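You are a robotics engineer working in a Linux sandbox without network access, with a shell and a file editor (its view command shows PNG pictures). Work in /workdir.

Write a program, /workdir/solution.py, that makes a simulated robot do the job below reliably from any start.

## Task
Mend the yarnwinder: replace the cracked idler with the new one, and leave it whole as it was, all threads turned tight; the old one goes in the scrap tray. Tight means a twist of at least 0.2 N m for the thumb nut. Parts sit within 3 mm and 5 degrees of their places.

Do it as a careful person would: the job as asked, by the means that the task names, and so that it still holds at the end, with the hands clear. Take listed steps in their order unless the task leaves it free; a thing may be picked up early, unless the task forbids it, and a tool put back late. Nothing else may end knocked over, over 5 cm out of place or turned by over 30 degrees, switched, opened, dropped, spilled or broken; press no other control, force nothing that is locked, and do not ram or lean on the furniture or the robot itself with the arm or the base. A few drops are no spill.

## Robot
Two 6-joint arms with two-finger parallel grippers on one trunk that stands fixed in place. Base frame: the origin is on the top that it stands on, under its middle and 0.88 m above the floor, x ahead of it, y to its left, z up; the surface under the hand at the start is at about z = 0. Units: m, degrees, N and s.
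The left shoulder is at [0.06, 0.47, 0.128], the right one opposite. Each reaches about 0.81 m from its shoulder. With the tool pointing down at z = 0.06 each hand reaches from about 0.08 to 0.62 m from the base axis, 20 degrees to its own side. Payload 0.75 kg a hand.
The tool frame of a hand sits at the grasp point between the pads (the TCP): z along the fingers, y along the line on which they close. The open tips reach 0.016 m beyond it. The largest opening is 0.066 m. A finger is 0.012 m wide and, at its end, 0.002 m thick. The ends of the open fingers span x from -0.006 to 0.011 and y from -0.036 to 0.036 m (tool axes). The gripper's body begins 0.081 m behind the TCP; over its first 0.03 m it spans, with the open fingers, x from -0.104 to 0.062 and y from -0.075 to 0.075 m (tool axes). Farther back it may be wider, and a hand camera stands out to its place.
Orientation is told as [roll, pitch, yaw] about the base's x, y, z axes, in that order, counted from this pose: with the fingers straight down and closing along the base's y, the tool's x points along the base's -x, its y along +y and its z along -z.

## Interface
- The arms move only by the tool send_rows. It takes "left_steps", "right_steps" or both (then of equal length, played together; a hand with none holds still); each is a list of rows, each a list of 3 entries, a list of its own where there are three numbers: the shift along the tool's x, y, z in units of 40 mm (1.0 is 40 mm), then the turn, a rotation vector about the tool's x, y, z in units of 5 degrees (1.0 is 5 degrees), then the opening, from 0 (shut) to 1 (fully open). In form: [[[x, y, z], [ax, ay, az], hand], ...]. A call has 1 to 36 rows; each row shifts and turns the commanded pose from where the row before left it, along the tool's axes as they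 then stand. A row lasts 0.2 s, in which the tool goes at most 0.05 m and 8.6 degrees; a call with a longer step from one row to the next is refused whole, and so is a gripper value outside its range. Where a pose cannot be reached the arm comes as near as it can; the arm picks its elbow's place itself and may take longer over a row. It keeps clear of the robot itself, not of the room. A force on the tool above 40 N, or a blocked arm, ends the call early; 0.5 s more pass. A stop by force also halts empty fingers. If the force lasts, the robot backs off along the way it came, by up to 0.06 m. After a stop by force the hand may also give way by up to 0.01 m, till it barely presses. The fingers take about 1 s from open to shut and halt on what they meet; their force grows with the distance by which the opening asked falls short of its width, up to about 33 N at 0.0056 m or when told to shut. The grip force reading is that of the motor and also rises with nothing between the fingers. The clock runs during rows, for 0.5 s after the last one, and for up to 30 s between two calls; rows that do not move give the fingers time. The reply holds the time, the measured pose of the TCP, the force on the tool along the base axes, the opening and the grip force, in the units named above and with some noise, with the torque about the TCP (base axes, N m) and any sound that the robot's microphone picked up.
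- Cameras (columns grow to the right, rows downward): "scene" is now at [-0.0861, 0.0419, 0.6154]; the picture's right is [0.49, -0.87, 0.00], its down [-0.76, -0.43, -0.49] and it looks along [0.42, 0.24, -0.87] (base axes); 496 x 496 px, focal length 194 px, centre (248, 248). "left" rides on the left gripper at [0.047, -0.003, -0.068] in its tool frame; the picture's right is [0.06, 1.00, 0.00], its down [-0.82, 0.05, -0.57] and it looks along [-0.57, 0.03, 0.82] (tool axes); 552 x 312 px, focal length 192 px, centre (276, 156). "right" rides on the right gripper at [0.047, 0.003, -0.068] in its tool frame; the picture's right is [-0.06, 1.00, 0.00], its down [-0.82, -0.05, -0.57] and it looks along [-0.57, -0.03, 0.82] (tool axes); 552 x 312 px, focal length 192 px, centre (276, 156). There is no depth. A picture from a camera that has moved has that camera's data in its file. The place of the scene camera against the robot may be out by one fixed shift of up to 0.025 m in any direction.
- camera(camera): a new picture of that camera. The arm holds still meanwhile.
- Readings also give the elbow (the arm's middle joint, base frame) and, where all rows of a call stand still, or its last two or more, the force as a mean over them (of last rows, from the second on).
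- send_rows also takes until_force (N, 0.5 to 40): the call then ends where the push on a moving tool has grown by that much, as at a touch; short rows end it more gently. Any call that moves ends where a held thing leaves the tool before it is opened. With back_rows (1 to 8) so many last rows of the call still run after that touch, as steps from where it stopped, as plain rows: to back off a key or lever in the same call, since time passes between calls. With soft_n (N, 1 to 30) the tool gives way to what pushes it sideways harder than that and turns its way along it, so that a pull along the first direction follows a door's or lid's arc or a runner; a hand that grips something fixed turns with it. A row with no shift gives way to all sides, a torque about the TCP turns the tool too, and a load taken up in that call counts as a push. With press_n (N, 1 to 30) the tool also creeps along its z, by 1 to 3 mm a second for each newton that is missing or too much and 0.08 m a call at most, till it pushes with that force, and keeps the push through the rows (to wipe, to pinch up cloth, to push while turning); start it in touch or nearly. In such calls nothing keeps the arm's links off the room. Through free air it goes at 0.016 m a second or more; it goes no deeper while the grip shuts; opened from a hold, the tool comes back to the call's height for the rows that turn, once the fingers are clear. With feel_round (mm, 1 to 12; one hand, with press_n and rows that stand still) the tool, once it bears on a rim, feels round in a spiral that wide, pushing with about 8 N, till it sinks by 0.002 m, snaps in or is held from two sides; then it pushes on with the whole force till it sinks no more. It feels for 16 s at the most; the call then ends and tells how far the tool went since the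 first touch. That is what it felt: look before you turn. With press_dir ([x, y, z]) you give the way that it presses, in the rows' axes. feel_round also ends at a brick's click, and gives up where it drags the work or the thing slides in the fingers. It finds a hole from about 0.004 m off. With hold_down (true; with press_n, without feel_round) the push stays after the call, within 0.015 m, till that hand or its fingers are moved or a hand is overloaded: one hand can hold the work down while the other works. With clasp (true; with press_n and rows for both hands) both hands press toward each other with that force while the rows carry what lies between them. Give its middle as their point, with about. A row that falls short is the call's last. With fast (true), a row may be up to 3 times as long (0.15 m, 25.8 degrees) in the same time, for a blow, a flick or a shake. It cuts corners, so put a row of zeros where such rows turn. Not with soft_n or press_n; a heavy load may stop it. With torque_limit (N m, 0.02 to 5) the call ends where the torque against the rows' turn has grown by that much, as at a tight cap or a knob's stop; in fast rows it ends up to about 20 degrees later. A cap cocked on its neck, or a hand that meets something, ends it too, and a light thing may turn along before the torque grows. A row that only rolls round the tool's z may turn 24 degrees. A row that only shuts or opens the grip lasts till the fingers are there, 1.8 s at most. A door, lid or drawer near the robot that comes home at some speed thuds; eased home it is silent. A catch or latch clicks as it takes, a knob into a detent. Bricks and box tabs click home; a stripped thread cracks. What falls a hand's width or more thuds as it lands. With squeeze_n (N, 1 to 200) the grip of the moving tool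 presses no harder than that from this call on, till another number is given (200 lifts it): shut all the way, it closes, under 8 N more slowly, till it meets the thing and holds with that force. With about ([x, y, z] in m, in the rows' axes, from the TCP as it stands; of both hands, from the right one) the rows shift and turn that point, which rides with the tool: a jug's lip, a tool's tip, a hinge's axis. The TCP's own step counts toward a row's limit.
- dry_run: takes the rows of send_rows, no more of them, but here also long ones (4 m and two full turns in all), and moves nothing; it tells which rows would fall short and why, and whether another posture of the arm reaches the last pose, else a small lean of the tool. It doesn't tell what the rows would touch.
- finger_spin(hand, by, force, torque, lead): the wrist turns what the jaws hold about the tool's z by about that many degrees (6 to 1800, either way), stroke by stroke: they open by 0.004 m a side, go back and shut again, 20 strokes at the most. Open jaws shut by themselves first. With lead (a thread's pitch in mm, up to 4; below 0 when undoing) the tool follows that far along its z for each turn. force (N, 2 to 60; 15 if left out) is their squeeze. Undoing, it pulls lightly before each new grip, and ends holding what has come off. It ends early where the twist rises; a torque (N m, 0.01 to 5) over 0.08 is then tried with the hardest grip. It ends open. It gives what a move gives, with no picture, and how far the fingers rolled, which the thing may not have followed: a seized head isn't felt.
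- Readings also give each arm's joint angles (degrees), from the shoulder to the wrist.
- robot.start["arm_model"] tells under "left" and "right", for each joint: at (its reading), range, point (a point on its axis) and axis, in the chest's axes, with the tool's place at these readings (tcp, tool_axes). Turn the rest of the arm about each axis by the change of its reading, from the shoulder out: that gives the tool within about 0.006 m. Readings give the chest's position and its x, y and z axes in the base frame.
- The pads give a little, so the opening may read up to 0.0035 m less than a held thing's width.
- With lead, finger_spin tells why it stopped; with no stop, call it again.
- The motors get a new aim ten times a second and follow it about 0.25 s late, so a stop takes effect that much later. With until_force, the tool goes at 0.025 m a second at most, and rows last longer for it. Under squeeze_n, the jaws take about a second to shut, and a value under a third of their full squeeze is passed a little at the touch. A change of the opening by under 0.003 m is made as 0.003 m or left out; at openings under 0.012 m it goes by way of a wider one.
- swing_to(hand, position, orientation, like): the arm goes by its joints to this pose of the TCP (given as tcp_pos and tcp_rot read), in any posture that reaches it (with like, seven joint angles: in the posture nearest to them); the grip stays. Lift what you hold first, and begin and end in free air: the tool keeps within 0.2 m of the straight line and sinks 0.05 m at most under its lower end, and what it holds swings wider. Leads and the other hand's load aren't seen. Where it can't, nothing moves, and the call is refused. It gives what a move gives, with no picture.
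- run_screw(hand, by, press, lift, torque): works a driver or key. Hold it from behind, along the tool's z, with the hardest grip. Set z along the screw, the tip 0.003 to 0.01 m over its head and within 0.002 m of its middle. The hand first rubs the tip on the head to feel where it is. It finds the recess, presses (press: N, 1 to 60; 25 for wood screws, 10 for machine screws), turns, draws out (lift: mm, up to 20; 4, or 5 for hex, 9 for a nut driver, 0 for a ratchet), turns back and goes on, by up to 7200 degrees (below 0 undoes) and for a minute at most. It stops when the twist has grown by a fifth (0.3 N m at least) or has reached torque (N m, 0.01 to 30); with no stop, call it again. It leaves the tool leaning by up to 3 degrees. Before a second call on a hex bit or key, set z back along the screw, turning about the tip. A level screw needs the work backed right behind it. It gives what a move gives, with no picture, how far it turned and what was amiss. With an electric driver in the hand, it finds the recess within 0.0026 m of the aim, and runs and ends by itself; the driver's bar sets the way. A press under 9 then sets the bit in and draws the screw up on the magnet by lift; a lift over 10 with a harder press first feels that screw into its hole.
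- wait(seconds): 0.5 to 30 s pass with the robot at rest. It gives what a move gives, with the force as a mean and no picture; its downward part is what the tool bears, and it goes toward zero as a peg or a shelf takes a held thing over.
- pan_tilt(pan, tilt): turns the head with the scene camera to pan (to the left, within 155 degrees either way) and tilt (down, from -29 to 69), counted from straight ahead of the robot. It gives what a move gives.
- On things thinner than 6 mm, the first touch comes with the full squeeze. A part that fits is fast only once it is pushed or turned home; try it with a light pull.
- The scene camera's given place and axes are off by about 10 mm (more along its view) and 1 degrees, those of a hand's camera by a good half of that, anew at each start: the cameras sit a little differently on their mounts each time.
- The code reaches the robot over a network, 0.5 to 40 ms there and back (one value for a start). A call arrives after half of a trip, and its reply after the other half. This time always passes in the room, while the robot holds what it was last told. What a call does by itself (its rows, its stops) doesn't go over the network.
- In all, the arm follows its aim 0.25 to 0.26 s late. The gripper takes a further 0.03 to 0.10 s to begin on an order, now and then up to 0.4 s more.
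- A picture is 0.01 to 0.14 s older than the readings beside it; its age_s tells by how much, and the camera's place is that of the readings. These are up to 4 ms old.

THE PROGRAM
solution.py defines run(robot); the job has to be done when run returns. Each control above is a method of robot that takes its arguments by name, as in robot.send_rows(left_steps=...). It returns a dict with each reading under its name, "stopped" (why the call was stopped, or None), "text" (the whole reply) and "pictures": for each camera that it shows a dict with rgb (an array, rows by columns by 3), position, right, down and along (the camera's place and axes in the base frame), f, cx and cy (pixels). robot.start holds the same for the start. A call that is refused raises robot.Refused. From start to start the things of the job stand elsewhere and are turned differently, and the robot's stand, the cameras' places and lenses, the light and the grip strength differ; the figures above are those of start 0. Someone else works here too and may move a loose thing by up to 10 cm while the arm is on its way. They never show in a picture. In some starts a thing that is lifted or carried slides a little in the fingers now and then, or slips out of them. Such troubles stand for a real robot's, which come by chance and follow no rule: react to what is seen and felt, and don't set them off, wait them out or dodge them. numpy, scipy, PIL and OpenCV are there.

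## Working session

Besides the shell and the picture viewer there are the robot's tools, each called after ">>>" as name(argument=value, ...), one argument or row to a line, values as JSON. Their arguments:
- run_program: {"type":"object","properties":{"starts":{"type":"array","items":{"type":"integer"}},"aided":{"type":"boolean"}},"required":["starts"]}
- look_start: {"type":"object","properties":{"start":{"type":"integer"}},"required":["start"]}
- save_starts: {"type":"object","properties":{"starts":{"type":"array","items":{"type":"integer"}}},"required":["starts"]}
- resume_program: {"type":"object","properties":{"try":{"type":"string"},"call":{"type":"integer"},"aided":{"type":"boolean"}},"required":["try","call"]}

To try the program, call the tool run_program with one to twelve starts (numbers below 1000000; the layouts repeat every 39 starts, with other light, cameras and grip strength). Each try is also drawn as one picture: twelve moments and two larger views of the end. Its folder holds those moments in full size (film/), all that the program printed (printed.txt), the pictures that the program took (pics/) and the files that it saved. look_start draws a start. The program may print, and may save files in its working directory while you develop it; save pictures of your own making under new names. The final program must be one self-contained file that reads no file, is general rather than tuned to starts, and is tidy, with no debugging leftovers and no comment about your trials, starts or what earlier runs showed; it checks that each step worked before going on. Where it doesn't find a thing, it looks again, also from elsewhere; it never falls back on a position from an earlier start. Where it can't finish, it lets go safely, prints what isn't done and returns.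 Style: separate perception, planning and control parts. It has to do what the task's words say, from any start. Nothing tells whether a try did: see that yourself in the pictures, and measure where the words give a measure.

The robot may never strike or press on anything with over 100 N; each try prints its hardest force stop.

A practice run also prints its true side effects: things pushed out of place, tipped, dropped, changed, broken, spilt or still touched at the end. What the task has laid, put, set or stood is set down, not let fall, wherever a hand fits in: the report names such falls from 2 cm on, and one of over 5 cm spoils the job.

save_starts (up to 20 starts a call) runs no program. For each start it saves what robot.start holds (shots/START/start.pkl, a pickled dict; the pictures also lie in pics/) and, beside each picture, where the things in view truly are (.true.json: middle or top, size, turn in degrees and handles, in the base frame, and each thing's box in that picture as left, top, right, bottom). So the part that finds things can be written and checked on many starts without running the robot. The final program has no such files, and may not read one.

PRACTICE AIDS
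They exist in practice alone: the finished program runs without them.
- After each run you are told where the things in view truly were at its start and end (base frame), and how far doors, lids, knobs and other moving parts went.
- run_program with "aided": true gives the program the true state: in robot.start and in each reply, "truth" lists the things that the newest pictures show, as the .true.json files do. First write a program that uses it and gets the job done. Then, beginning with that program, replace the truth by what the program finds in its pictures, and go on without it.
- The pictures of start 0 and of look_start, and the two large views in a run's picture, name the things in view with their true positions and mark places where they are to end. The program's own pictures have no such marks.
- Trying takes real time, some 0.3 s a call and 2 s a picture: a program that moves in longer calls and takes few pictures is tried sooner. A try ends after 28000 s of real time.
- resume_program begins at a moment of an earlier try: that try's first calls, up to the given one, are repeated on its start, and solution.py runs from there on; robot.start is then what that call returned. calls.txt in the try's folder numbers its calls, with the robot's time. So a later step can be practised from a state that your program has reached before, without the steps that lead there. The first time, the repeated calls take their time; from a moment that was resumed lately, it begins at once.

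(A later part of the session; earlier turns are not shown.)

```bash
cd /workdir; ls; wc -l src/*.py dev/*.py; ls runs | tail -5; cat src/a_geometry.py src/b_models.py
```

```text
dev
mont.py
pics
plot.py
runs
shots
solution.py
src
start0
t1.py
t2.py
t3.py
t4.py
t5.py
t6.py
t7.py
t8.py
t9.py
v
   144 src/a_geometry.py
   164 src/b_models.py
   129 src/c_pictures.py
   219 src/d_world.py
   138 src/e_lookout.py
   119 src/f_planner.py
   109 src/g_arm.py
   363 src/h_job.py
    62 dev/base.py
    72 dev/ctl0.py
    71 dev/ctl1.py
    99 dev/drive.py
     5 dev/ed.py
    75 dev/fake.py
    56 dev/model0.py
   147 dev/vis0.py
  1972 total
027_start5
027_start9
028_start0
029_start0
030_start0
"""Mends the yarnwinder with the left arm.

The thumb nut comes off, the wheel cover is lifted together with the wheels, crank and cone (the
"works") and stood on the scrap tray, the idlers are swapped, and all goes back in reverse order.

Lengths are in mm and poses are 4 x 4 matrices. The winder's frame has its origin on the table under
the idler's stud, with x toward the cone.
"""
import contextlib
import itertools
from collections import namedtuple

import cv2
import numpy as np
from scipy.spatial import ConvexHull
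from scipy.spatial.transform import Rotation


class Failed(Exception):
    """A step could not be done."""


class Upset(Failed):
    """Something is not as expected, and the step has to begin anew."""


class Dropped(Failed):
    """The hand does not hold what it should."""


# ======================================================================================================
# Geometry
# ======================================================================================================

FINGERS_DOWN = np.diag([-1.0, 1.0, -1.0, 1.0])


def frame(rot=np.eye(3), pos=(0, 0, 0)):
    pose = np.eye(4)
    pose[:3, :3], pose[:3, 3] = rot, pos
    return pose


def flat(x=0, y=0, z=0, yaw=0):
    cos, sin = np.cos(np.radians(yaw)), np.sin(np.radians(yaw))
    return frame([[cos, -sin, 0], [sin, cos, 0], [0, 0, 1]], (x, y, z))


def yaw_of(pose):
    return np.degrees(np.arctan2(pose[1, 0], pose[0, 0]))


def tilt_of(pose):
    return np.degrees(np.arccos(np.clip(pose[2, 2], -1, 1)))


def levelled(pose):
    """The pose on the table right under this one."""
    return flat(pose[0, 3], pose[1, 3], 0, yaw_of(pose))


def above(place, z, x=0, y=0, yaw=0):
    """Tool pose with the fingers down over a place; the camera looks along the place's x."""
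    return place @ flat(x, y, z, yaw) @ FINGERS_DOWN


def place_under(tool):
    return levelled(tool @ FINGERS_DOWN)


def wrapped(angle):
    return (angle + 180) % 360 - 180


def inverse(pose):
    return frame(pose[:3, :3].T, -pose[:3, :3].T @ pose[:3, 3])


def carried(pose, points):
    return np.asarray(points) @ pose[:3, :3].T + pose[:3, 3]


def turn_of(rot):
    return Rotation.from_matrix(rot).as_rotvec()


def nudged(pose, step):
    """The pose after a shift and a turn (rotation vector) in its own axes."""
    return pose @ frame(Rotation.from_rotvec(step[3:]).as_matrix(), step[:3])


def step_between(start, end):
    change = inverse(start) @ end
    return np.r_[change[:3, 3], turn_of(change[:3, :3])]


def line_between(start, end, shift, turn=5.0):
    """Poses on the straight way to end, at most shift mm and turn degrees apart."""
    step = step_between(start, end)
    count = int(np.ceil(max(1, np.linalg.norm(step[:3]) / shift, np.degrees(np.linalg.norm(step[3:])) / turn)))
    return [nudged(start, step * k / count) for k in range(1, count + 1)]


def grid(xs, ys):
    return np.stack(np.meshgrid(xs, ys), -1).reshape(-1, 2)


class Chain:
    """Kinematics of one arm."""

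    JOINTS = [0, 1, 3, 4, 5, 6]

    def __init__(self, model, chest):
        self.rest = np.radians(model["at"])[self.JOINTS]
        self.points = 1000 * (np.array(model["point"])[self.JOINTS] + chest)
        self.axes = np.array(model["axis"], float)[self.JOINTS]
        self.axes /= np.linalg.norm(self.axes, axis=1, keepdims=True)
        self.tool = frame(Rotation.from_matrix(np.transpose(model["tool_axes"])).as_matrix(),
                          1000 * (np.array(model["tcp"]) + chest))

    def forward(self, joints):
        """The tool's pose, and each joint's twist (velocity at the origin, axis) as a column."""
        link, twists = np.eye(4), []
        turns = Rotation.from_rotvec(self.axes * (joints - self.rest)[:, None]).as_matrix()
        for point, axis, turn in zip(self.points, self.axes, turns):
            twists.append((carried(link, point), link[:3, :3] @ axis))
            link = link @ frame(turn, point - turn @ point)
        points, axes = np.transpose(twists, (1, 0, 2))
        return link @ self.tool, np.c_[np.cross(points, axes), axes].T

    def pose(self, joints):
        return self.forward(joints)[0]

    def solve(self, goal, joints):
        for _ in range(30):
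            pose, twists = self.forward(joints)
            turn = turn_of(goal[:3, :3] @ pose[:3, :3].T)
            step = np.linalg.solve(twists, np.r_[goal[:3, 3] - pose[:3, 3] - np.cross(turn, pose[:3, 3]), turn])
            joints = joints + step / max(1, 3 * np.abs(step).max())
            if np.abs(step).max() < 1e-5:
                return joints
        raise Failed("a pose is out of the arm's reach")


# ======================================================================================================
# Perception: shapes and colours of the things
# ======================================================================================================

PAINTS = {
    "any": (128, 128, 128), "table": (95, 165, 152), "base": (64, 100, 118), "base side": (46, 84, 96),
    "cover": (163, 174, 145), "cover side": (126, 143, 116), "cone": (146, 164, 147), "red": (160, 68, 66),
    "red side": (96, 45, 40), "knob": (150, 145, 100), "brass": (100, 84, 32), "black": (34, 42, 38),
    "hole": (62, 68, 54), "white": (195, 216, 201), "brown": (82, 69, 49), "yellow": (172, 173, 116),
    "tray": (108, 51, 49), "brass side": (92, 92, 44),
}
SCATTER = {"brass": (1.4, 2.5, 1.6), "brass side": (2, 2, 1.8)}     # where a paint varies more than most
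PAINT = {name: index for index, name in enumerate(PAINTS)}


class Hull:
    """A convex solid. Its lines, pairs of end points, are the edges to look for in a picture."""

    rough = 0.15            # how far its edges may lie off the true ones

    def __init__(self, corners, side, top=None, lines=()):
        self.corners, self.lines = np.array(corners, float), np.array(lines, float).reshape(-1, 2, 3)
        self.planes = np.unique(ConvexHull(self.corners).equations.round(6), axis=0)
        self.side, self.top = PAINT[side], PAINT[top or side]

    def hit(self, eye, rays):
        slope = rays @ self.planes[:, :3].T
        depth = -(self.planes[:, :3] @ eye + self.planes[:, 3]) / np.where(slope == 0, 1e-12, slope)
        entry = np.where(slope < 0, depth, -np.inf)
        near, far = entry.max(1), np.where(slope >= 0, depth, np.inf).min(1)
        paint = np.where(self.planes[entry.argmax(1), 2] > 0.7, self.top, self.side)
        return np.where((near < far) & (near > 0), near, np.inf), paint

    def edges(self, eye, spacing):
        """Points on the edges, each with its tangent."""
        return np.vstack([np.zeros((0, 6))] + [points_along(start, end, spacing) for start, end in self.lines])


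class Round:
    """An upright cylinder or cone frustum. edges names those to look for: foot, top and sides."""

    def __init__(self, x, heights, radii, side, top=None, edges="foot top sides", rough=Hull.rough):
        self.rough = rough
        self.x, self.heights, self.radii = x, np.array(heights, float), np.ones(2) * radii
        self.side, self.top, self.sought = PAINT[side], PAINT[top or side], edges.split()
        self.taper = (self.radii[1] - self.radii[0]) / (self.heights[1] - self.heights[0])
        self.corners = np.vstack([self.rim(end, 12)[:, :3] for end in (0, 1)])

    def rim(self, end, count):
        angles = np.arange(count) * 2 * np.pi / count
        cos, sin, radius = np.cos(angles), np.sin(angles), self.radii[end]
        return np.c_[self.x + radius * cos, radius * sin, np.full(count, self.heights[end]), -sin, cos, 0 * cos]

    def hit(self, eye, rays):
        off, radius = eye[:2] - (self.x, 0), self.radii[0] + self.taper * (eye[2] - self.heights[0])
        a = (rays[:, :2] ** 2).sum(1) - (self.taper * rays[:, 2]) ** 2
        b = rays[:, :2] @ off - radius * self.taper * rays[:, 2]
        end = int(eye[2] > self.heights[1])
        with np.errstate(all="ignore"):
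            wall = (-b - np.sqrt(b * b - a * (off @ off - radius ** 2))) / a
            z = eye[2] + wall * rays[:, 2]
            wall = np.where((wall > 0) & (z >= self.heights[0]) & (z <= self.heights[1]), wall, np.inf)
            cap = (self.heights[end] - eye[2]) / rays[:, 2]
            inside = np.linalg.norm(off + cap[:, None] * rays[:, :2], axis=1) < self.radii[end]
            cap = np.where(inside & (cap > 0), cap, np.inf)
        return np.minimum(wall, cap), np.where(cap < wall, self.top, self.side)

    def edges(self, eye, spacing):
        """Points on the rims and on the outline as seen from eye, each with its tangent."""
        found = [self.rim(end, max(12, int(2 * np.pi * self.radii[end] / spacing)))
                 for end, name in enumerate(("foot", "top")) if name in self.sought]
        off, radius = eye[:2] - (self.x, 0), self.radii[0] + self.taper * (eye[2] - self.heights[0])
        if "sides" in self.sought and np.linalg.norm(off) > abs(radius):
            for angle in np.arctan2(off[1], off[0]) + np.array([-1, 1]) * np.arccos(radius / np.linalg.norm(off)):
                ends = np.c_[self.x + self.radii * np.cos(angle), self.radii * np.sin(angle), self.heights]
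                found.append(points_along(*ends, spacing))
        return np.vstack([np.zeros((0, 6))] + found)


def points_along(start, end, spacing):
    count = max(1, int(np.linalg.norm(end - start) / spacing))
    return np.c_[start + np.outer((np.arange(count) + 0.5) / count, end - start), np.tile(end - start, (count, 1))]


def box(xs, ys, zs, side, top=None, lines=None):
    corners = list(itertools.product(xs, ys, zs))
    if lines is None:
        lines = [(corners[k], corners[k | bit]) for k in range(8) for bit in (1, 2, 4) if not k & bit]
    return Hull(corners, side, top, lines)


def spot(x, z, radius, paint):
    """A round patch or hole in a level face."""
    return Round(x, (z, z + 0.05), radius, paint, edges="top")


def idler_shape(tyre, hub):
    return [Round(0, (0, 1.1), (26, 27), tyre, edges=""), Round(0, (1.1, 14), 27, tyre),
            Round(0, (14, 15.5), (27, 25), tyre, edges=""), spot(0, 15.5, 18.5, hub), spot(0, 15.55, 5.6, "hole")]


def tray_shape():
    solids = [box((-45, 45), (-32, 32), (0, 4), "tray", lines=())]
    for yaw in (0, 90, 180, 270):
        foot, rim, half = (36, 37.5, 48) if yaw % 180 else (49.4, 49.9, 35.5)
        faces = [(foot, 0), (rim, 28)]
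        corners = [(x - inward, y, z) for x, z in faces for inward in (0, 4) for y in (-half, half)]
        lines = [((x, 10 - half, z), (x, half - 10, z)) for x, z in faces]
        solids.append(Hull(carried(flat(yaw=yaw), corners), "tray", lines=carried(flat(yaw=yaw), lines)))
    return solids


def finger_shape(width):
    """Both fingers in the tool's frame, at this opening."""
    blade = np.array([(6.2, -0.1, 16.85), (-3.5, -0.1, 16.85), (-26.9, 6.4, -47), (6.2, 2.2, 16.85),
                      (15.5, 22.8, -30), (-3.5, 2.2, 16.85), (-26.9, 25, -47), (15.5, 5, -30), (14, 7, -60),
                      (14, 25, -60)])
    knuckle = np.array([(x, y, z) for x, z in ((14, -28), (24, -41), (28, -50), (26, -60), (8, -60)) for y in (5, 24)])
    rail = np.array(list(itertools.product((-20, 20), (0, 75 - width / 2), (-81, -60))))
    solids = []
    for side in (-1, 1):
        corners, *others = [(part + (0, width / 2, 0)) * (1, side, 1) for part in (blade, knuckle, rail)]
        solids.append(Hull(corners, "black", lines=corners[[(0, 1), (1, 2), (3, 4)], :]))
        solids += [Hull(part, "any") for part in others]
    return solids


DRIVE_X, SPINDLE_X = -55.4, 47.0    # the shafts, along the winder
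BASE_TOP, IDLER_SEAT, STUD_TOP, COVER_TOP = 24.0, 27.0, 66.5, 55.0
SHAFT_FOOT, THREAD_TOP = 9.0, 62.3

SHAPES = {
    "base": [box((-109.5, 130.5), (-48, 48), (0, BASE_TOP), "base side", "base"),
             box((-101.2, -90), (-27, 27), (BASE_TOP, 45.8), "base side", "base"),
             box((79.1, 90.5), (-27, 27), (BASE_TOP, 45.8), "base side", "base"),
             spot(DRIVE_X, BASE_TOP, 4.4, "black"), spot(SPINDLE_X, BASE_TOP, 4.4, "black"),
             Round(0, (BASE_TOP, 26.2), 9, "brass", edges="foot top"),
             Round(0, (26.2, 54), 4, "any", edges=""), Round(0, (54, STUD_TOP), 3, "any", edges=""),
             Round(115, (BASE_TOP, 100), 2, "any", edges=""), Round(115, (100, 117), 8, "any", edges="")],
    "cover": [box((-101.5, 90.5), (-27, 27), (46, COVER_TOP), "cover side", "cover"), spot(0, COVER_TOP, 5.7, "hole")],
    "crank": [Round(0, (SHAFT_FOOT, 27), 4, "any", edges=""), Round(0, (27, 43), 27, "any", edges=""),
              Round(0, (56, 86), 11, "red side", "red"), box((-55.5, 0), (-7, 7), (80, 86), "red side", "red"),
              Round(-47.5, (86, 115), 8.1, "knob", edges="sides")],
    "cone": [Round(0, (SHAFT_FOOT, 27), 4, "any", edges=""), Round(0, (27, 43), 19, "any", edges=""),
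             Round(0, (57, 60), 24, "cone", edges="top"), Round(0, (60, 65), (24, 17.6), "cone", edges=""),
             Round(0, (65, 136), (17.6, 14.55), "cone"), Round(0, (136, 140.5), (14.55, 12.3), "cone", edges="top")],
    "nut": [Round(0, (0, 3.6), 9, "any", edges=""), Round(0, (3.6, 13.5), 13.4, "brass side", "brass", rough=0.6),
            Round(0, (13.5, 13.55), 4.3, "any", edges="")],
    "old idler": idler_shape("brown", "yellow"),
    "new idler": idler_shape("black", "white"),
    "tray": tray_shape(),
}

PERIODS = {"tray": 180, "nut": 1, "cone": 1, "old idler": 1, "new idler": 1}    # degrees; 1 for what is round

FULL_OPENING = 66.0
Grip = namedtuple("Grip", "x z width opening weight")   # the TCP in the thing's frame, the held width, the opening, N
GRIPS = {"nut": Grip(0, 21, 26.5, 0.54, 0.5), "cover": Grip(-14, 61.5, 53, 1, 4.4), "crank": Grip(0, 88, 21, 0.6, 0),
         "old idler": Grip(0, 19.5, 48, 1, 0.4), "new idler": Grip(0, 19.5, 48, 1, 0.4)}

CAMERA_MOUNT = frame(Rotation.from_matrix([[0.0599, -0.817, -0.5735], [0.9982, 0.0491, 0.0343],
                                           [0.0002, -0.5745, 0.8185]]).as_matrix(), (46.7, -3.2, -68.7))
```

```bash
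cd /workdir; cat src/c_pictures.py src/d_world.py
```

```text
# ======================================================================================================
# Perception: pictures
# ======================================================================================================

GAMMA = 2.2


def shade(rgb):
    """Two hue numbers and a brightness, each in units of its usual scatter on one paint."""
    log = np.log(np.asarray(rgb, np.float32) + 25)
    return np.stack([(log[..., 0] - log[..., 1]) / 0.17, (log[..., 2] - log[..., 1]) / 0.09, log.mean(-1) / 0.35], -1)


SHADES = shade(list(PAINTS.values()))
SCATTERS = np.array([SCATTER.get(name, (1, 1, 1)) for name in PAINTS])


def misfit(shades, paints):
    return (((shades - SHADES[paints]) / SCATTERS[paints]) ** 2).sum(-1) / 2


def bare(shades):
    """Where the shades are those of the table top."""
    return (np.abs(shades - SHADES[PAINT["table"]]) < (1.6, 2.2, 1.5)).all(-1)


class Picture:
    """A picture, with its colours balanced on the table top."""

    def __init__(self, shot, camera):
        self.camera, self.focal = camera, shot["f"]
        self.centre = np.array([shot["cx"], shot["cy"]]) - 0.5
        rgb = shot["rgb"].astype(np.float32)
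        self.size = np.array(rgb.shape[1::-1])
        table = bare(shade(rgb))
        if table.mean() > 0.02:
            rgb *= (PAINTS["table"] / np.median(rgb[table], axis=0)).astype(np.float32)
        self.light, self.shades = (rgb / 255) ** GAMMA, shade(rgb)      # shades are NaN where the hand hides the view

    def pixels(self, points):
        return self.focal * points[..., :2] / np.maximum(points[..., 2:], 1) + self.centre

    def rays(self, pixels):
        return np.c_[(pixels - self.centre) / self.focal, np.ones(len(pixels))]

    def shows(self, pixels, border=0):
        return ((pixels >= border) & (pixels <= self.size - 1 - border)).all(-1)

    def shades_at(self, pixels):
        columns, rows = np.moveaxis(np.clip(pixels.round().astype(int), 0, self.size - 1), -1, 0)
        return self.shades[rows, columns]

    def match(self, points, paints):
        """Scores each row of points by how well the picture has their paints; rare paints count for more."""
        if len(paints) > 300:
            points, paints = points[:, ::2], paints[::2]
        pixels = self.pixels(carried(inverse(self.camera.pose), points))
        scores = np.exp(-misfit(self.shades_at(pixels), paints))
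        weights = 1 / np.sqrt(np.bincount(paints)[paints])
        return np.where(self.shows(pixels) & ~np.isnan(scores), scores, 0.2) @ weights / weights.sum()

    def find_edges(self, pixels, normals, paints, reach):
        """Seeks along each normal the border between the two paints: how far off it is, and how sure."""
        steps = np.arange(-np.ceil(reach.max()) - 3, np.ceil(reach.max()) + 3.1, 0.5)
        lines, across = pixels[:, None] + steps[:, None] * normals[:, None], normals[:, None, ::-1] * (1, -1)
        profile = sum(cv2.remap(self.light, (lines + k * across).astype(np.float32), None, cv2.INTER_LINEAR,
                                borderMode=cv2.BORDER_REPLICATE) for k in (-1, 0, 1)) / 3
        near, far, steps = profile[:, 1:-9], profile[:, 9:-1], steps[5:-5]
        change = np.linalg.norm(far - near, axis=-1, keepdims=True) + 1e-6
        slopes = profile[:, 4:] - profile[:, :-4]
        before, here, after = [(slopes[:, k:k + len(steps)] * (far - near) / change).sum(-1) for k in (2, 3, 4)]

        near, far = 255 * near ** (1 / GAMMA), 255 * far ** (1 / GAMMA)
        contrast = np.maximum(np.linalg.norm(far - near, axis=-1) * here / change[..., 0], 0)
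        near, far = shade(near), shade(far)
        match = 1 / (1 + misfit(near, paints[:, :1])) / (1 + misfit(far, paints[:, 1:]))
        expected = (SHADES[paints[:, 1]] - SHADES[paints[:, 0]])[:, None]
        sense = ((far - near) * expected).sum(-1) / (
            np.linalg.norm(far - near, axis=-1) * np.linalg.norm(expected, axis=-1) + 1e-9)
        score = contrast / (contrast + 15) * match * sense * np.exp(-0.5 * (steps / reach[:, None]) ** 2)
        score *= (here >= before) & (here > after) & (sense > 0.3) & (np.abs(steps) <= reach[:, None] + 0.5)

        best = np.arange(len(pixels)), score.argmax(1)
        offset = steps[best[1]] + 0.25 * (before - after)[best] / np.minimum((before + after - 2 * here)[best], -1e-6)
        weight = (score[best] > 0.04) * np.minimum(1, 4 * match[best]) / (1 + (20 / (contrast[best] + 1e-6)) ** 2)
        return np.where(weight > 0, offset, 0), weight


def cast(bodies, rays):
    """Depth, paint and body index (-1: none) where each ray first meets the (pose, solids) bodies."""
    depth, paint, index = np.full(len(rays), np.inf), np.full(len(rays), PAINT["table"]), np.full(len(rays), -1)
    directions = rays / np.linalg.norm(rays, axis=1, keepdims=True)
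    for number, (pose, solids) in enumerate(bodies):
        eye = inverse(pose)[:3, 3]
        for solid in solids:
            middle = solid.corners.mean(0)
            radius, middle = np.linalg.norm(solid.corners - middle, axis=1).max(), carried(pose, middle)
            near = np.flatnonzero(middle @ middle - (directions @ middle) ** 2 < radius ** 2)
            if len(near):
                hits, paints = solid.hit(eye, rays[near] @ pose[:3, :3])
                first = hits < depth[near]
                depth[near[first]], paint[near[first]], index[near[first]] = hits[first], paints[first], number
    return depth, paint, index


def visible_edges(picture, bodies, sought):
    """Edge points of the sought bodies that show clearly: body index, point, normal, paint on either side,
    and the roughness in pixels."""
    index, samples = [], []
    for number in sought:
        pose, solids = bodies[number]
        spacing = np.clip(np.linalg.norm(pose[:3, 3]) / 60, 1.5, 5)
        for solid in solids:
            local = solid.edges(inverse(pose)[:3, 3], spacing)
            samples.append(np.c_[carried(pose, local[:, :3]), local[:, 3:] @ pose[:3, :3].T, np.full(len(local), solid.rough)])
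            index += [number] * len(local)
    samples = np.vstack(samples)
    inside = (samples[:, 2] > 15) & picture.shows(picture.pixels(samples[:, :3]), 4)
    index, points, tangents = np.array(index)[inside], samples[inside, :3], samples[inside, 3:6]
    rough = samples[inside, 6] * picture.focal / points[:, 2]
    normals = (tangents[:, :2] * points[:, 2:] - points[:, :2] * tangents[:, 2:])[:, ::-1] * (-1, 1)
    normals /= np.linalg.norm(normals, axis=1, keepdims=True) + 1e-12
    probes = np.vstack([picture.pixels(points) + side * normals for side in (0, -0.7, 0.7, -2.5, 2.5)])
    depth, paint, _ = [part.reshape(5, -1) for part in cast(bodies, picture.rays(probes))]
    clear = (depth[0] > points[:, 2] - 2) & (paint[1] != paint[2]) & (paint[1:3] == paint[3:5]).all(0)
    clear &= (paint[1:3] != PAINT["any"]).all(0)
    return index[clear], points[clear], normals[clear], paint[1:3].T[clear], rough[clear]


# ======================================================================================================
# Perception: where everything is
# ======================================================================================================

def spread(xy=0.0, z=0.0, tilt=0.0, yaw=0.0):
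    """Standard deviations of a pose, from mm and degrees."""
    return np.array([xy, xy, z, *np.radians([tilt, tilt, yaw])])


class Thing:
    """A rigid part with its pose on a parent, or on the table where it has none."""

    def __init__(self, name, slot):
        self.name, self.slot, self.solids = name, slot, SHAPES.get(name, [])
        self.period, self.grip = PERIODS.get(name, 360), GRIPS.get(name)
        self.parent = self.local = None
        self.edges_found = self.edges_sought = 0        # in the latest fit

    @property
    def known(self):
        return self.local is not None and (self.parent is None or self.parent.known)

    @property
    def pose(self):
        return self.local if self.parent is None else self.parent.pose @ self.local

    def seen_from(self, other):
        return inverse(other.pose) @ self.pose

    def rides_on(self, other):
        return self is other or self.parent is not None and self.parent.rides_on(other)


def share(things):
    """What share of the things' edges the latest fit found."""
    return sum(thing.edges_found for thing in things) / max(12, sum(thing.edges_sought for thing in things))


class World:
    """A Kalman filter over the poses of the things and cameras and the errors of the arm's joints."""

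    def __init__(self, chain, head_pose):
        names = ["hand", "camera", "head", *SHAPES]
        self.things = [Thing(name, slice(6 * k, 6 * k + 6)) for k, name in enumerate(names, 1)]
        (self.hand, self.camera, self.head, self.base, self.cover, self.crank, self.cone, self.nut,
         self.old, self.new, self.tray) = self.things
        self.chain, self.joints, self.width = chain, None, None
        self.bias, self.sag = np.zeros(6), np.zeros(6)      # joint errors; sag adds to them under the works
        self.covariance = np.zeros((6 * len(names) + 6,) * 2)
        self.loosen(self.hand, np.radians([1.5, 1.5, 1.5, 3, 3, 3]))
        self.covariance[:6, :6] = np.diag(np.radians([0.05, 0.4, 0.4, 0.2, 0.4, 0.1]) ** 2)
        self.put(self.camera, self.hand, CAMERA_MOUNT, spread(5, 5, 0.5, 0.5))
        self.put(self.head, None, head_pose, spread(14, 14, 1, 1))

    @property
    def held(self):
        return next((thing for thing in self.things if thing.parent is self.hand and thing is not self.camera), None)

    @property
    def laden(self):
        return self.held is self.cover

    @property
    def joint_error(self):
        return self.bias + self.laden * self.sag

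    def arm_moved(self, joints, width):
        if self.joints is not None:
            moved = np.abs(joints - self.joints)
            self.loosen(self.hand, np.radians(0.15) * np.sqrt(moved + 0.5 * moved[1:5].max()))
        if width != self.width:
            self.hand.solids = finger_shape(width)
        self.joints, self.width = joints, width
        self.hand.local = self.chain.pose(joints + self.joint_error)

    def put(self, thing, parent, local, deviations):
        """Starts the estimate of a thing afresh."""
        thing.parent, thing.local = parent, local
        self.covariance[thing.slot] = self.covariance[:, thing.slot] = 0
        self.loosen(thing, deviations)

    def attach(self, thing, parent, deviations):
        self.put(thing, parent, thing.seen_from(parent), deviations)

    def loosen(self, thing, deviations):
        self.covariance[thing.slot, thing.slot] += np.diag(np.square(deviations))

    def parts(self, thing):
        return [other for other in self.things if other.rides_on(thing)]

    def save(self):
        return [thing.local for thing in self.things], self.bias.copy(), self.sag.copy(), self.covariance.copy()

    def restore(self, saved):
        poses, self.bias, self.sag, self.covariance = saved
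        for thing, local in zip(self.things, poses):
            thing.local = local

    def twists(self, thing):
        """How the thing moves with each of the filter's numbers."""
        twists = np.zeros((6, len(self.covariance)))
        while thing not in (None, self.hand):
            rot, pos = thing.pose[:3, :3], thing.pose[:3, 3]
            twists[:, thing.slot] = np.block([[rot, np.cross(pos, rot.T).T], [np.zeros((3, 3)), rot]])
            thing = thing.parent
        if thing is self.hand:
            twists[:, thing.slot] = self.chain.forward(self.joints + self.joint_error)[1]
            twists[:, :6] = self.laden * twists[:, thing.slot]
        return twists

    def shift(self, step):
        self.sag += step[:6]
        self.bias += step[self.hand.slot]
        self.hand.local = self.chain.pose(self.joints + self.joint_error)
        for thing in self.things[1:]:
            if thing.known:
                thing.local = nudged(thing.local, step[thing.slot])

    def scene(self, camera):
        """The known things, and their (pose, solids) in the camera's frame."""
        things = [thing for thing in self.things if thing.known and thing.solids]
        return things, [(thing.seen_from(camera), thing.solids) for thing in things]

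    def depths(self, picture):
        """For each pixel the depth of the nearest known thing, and whether that is the hand or its load."""
        things, bodies = self.scene(picture.camera)
        columns, rows = [np.arange(1, end, 3) for end in picture.size]
        depth, _, index = cast(bodies, picture.rays(grid(columns, rows)))
        own = np.array([thing.rides_on(self.hand) for thing in things] + [False])[index]
        depth, own = [cv2.resize(part.reshape(len(rows), -1).astype(np.float32), tuple(picture.size.tolist()),
                                 interpolation=cv2.INTER_NEAREST) for part in (depth, own)]
        return cv2.erode(depth, np.ones((7, 7))), cv2.dilate(own, np.ones((7, 7))) > 0

    def fit(self, picture, sought, reaches=(12, 8, 5, 3, 2, 2)):
        """Corrects the estimates by the edges of the sought things."""
        gain = prior = self.covariance
        total = np.zeros(len(prior))
        for thing in sought:
            thing.edges_found = thing.edges_sought = 0
        for most in reaches:
            things, bodies = self.scene(picture.camera)
            index, points, normals, paints, rough = visible_edges(picture, bodies, [things.index(t) for t in sought])
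            if not len(index):
                break
            eye = picture.camera.pose
            slope = np.c_[normals, -(normals * points[:, :2]).sum(1) / points[:, 2]] * picture.focal / points[:, 2:]
            slope = slope @ eye[:3, :3].T
            wrenches, jacobian = np.c_[slope, np.cross(carried(eye, points), slope)], np.zeros((len(index), len(prior)))
            for thing in sought:
                own = index == things.index(thing)
                jacobian[own] = wrenches[own] @ (self.twists(thing) - self.twists(picture.camera))
            reach = rough + np.minimum(most, 2 + 3 * np.sqrt(np.maximum((jacobian @ prior * jacobian).sum(1), 0)))
            offsets, sureness = picture.find_edges(picture.pixels(points), normals, paints, reach)
            step = np.zeros(len(prior))
            for turn in range(4):
                scale = np.hypot(max(0.6, most / (3 + turn)), 2 * rough)
                weights = sureness / (1 + rough ** 2) / (1 + ((offsets - jacobian @ step) / scale) ** 2) ** 2
                information = jacobian.T @ (jacobian * weights[:, None])
                gain = np.linalg.solve(np.eye(len(prior)) + prior @ information, prior)
                step = gain @ (jacobian.T @ (weights * offsets) + information @ total) - total
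            self.shift(step)
            total += step
            found = (sureness > 0.2) & (np.abs(offsets - jacobian @ step) < 0.8 + rough)
            for thing in sought:
                own = index == things.index(thing)
                thing.edges_found, thing.edges_sought = found[own].sum(), own.sum()
        self.covariance = (gain + gain.T) / 2

    def appearance(self, picture, thing, pose=None):
        """Points of the thing, its riders and the table around it, as the camera should see them, with their paints.

        Given a pose, the thing is taken to stand there, and nothing else to hide it.
        """
        eye = picture.camera.pose
        things, bodies = self.scene(picture.camera)
        if pose is not None:
            things = [other for other in things if other.rides_on(thing)]
            bodies = [(inverse(eye) @ pose @ other.seen_from(thing), other.solids) for other in things]
        own = np.array([other.rides_on(thing) for other in things] + [False])
        corners = picture.pixels(np.vstack([carried(place, solid.corners) for (place, solids), mine in zip(bodies, own)
                                            for solid in solids if mine]))
        low, high = np.clip([corners.min(0), corners.max(0)], -picture.size / 2, 1.5 * picture.size)
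        step = max(np.sqrt(np.prod(high - low)) / 26, 0.5)
        columns, rows = [np.arange(start - 3 * step, end + 3 * step, step) for start, end in zip(low, high)]
        rays = picture.rays(grid(columns, rows))
        depth, paints, index = cast(bodies, rays)
        rays = rays @ eye[:3, :3].T
        around = cv2.dilate(own[index].reshape(len(rows), -1).astype(np.uint8), np.ones((5, 5))).ravel() > 0
        keep = (own[index] | around & (index < 0) & (rays[:, 2] < 0)) & (paints != PAINT["any"])
        depth = np.where(index < 0, -eye[2, 3] / np.minimum(rays[:, 2], -1e-6), depth)
        return eye[:3, 3] + (rays * depth[:, None])[keep], paints[keep]

    def agreement(self, picture, thing):
        """How well the colours agree, from 0 to 1, with the thing's being where it is thought to be."""
        points, paints = self.appearance(picture, thing)
        inside = picture.shows(picture.pixels(carried(inverse(picture.camera.pose), points)))
        return picture.match(points[None, inside], paints[inside])[0] if inside.sum() > 20 else 0.0

    def scan(self, picture, thing, centre, reach, step, yaws):
        """The best (score, pose) for the thing within reach of centre, at any of these yaws."""
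        shifts = grid(*[np.arange(-reach, reach + 1e-6, step)] * 2)
        shifts, best = np.c_[shifts, np.zeros(len(shifts))], (0.0, flat(*centre))
        for yaw in yaws:
            points, paints = self.appearance(picture, thing, flat(*centre, yaw=yaw))
            if len(points) > 20:
                scores = picture.match(points + shifts[:, None], paints)
                if scores.max() > best[0]:
                    best = scores.max(), flat(*(centre + shifts[scores.argmax(), :2]), yaw=yaw)
        return best

    def search(self, picture, thing, centres, yaws):
        """The likeliest (score, pose) pairs for a thing on the table within 60 mm of any of the centres."""
        rough = [self.scan(picture, thing, centre, 60, 4 if len(yaws) == 1 else 7.5, yaws) for centre in centres]
        rough.sort(key=lambda found: -found[0])
        turns = [0] if len(yaws) == 1 else np.arange(-9, 10, 3)
        fine = [self.scan(picture, thing, pose[:2, 3], 9, 1.5, yaw_of(pose) + np.array(turns)) for _, pose in rough[:4]]
        return sorted(fine, key=lambda found: -found[0])
```

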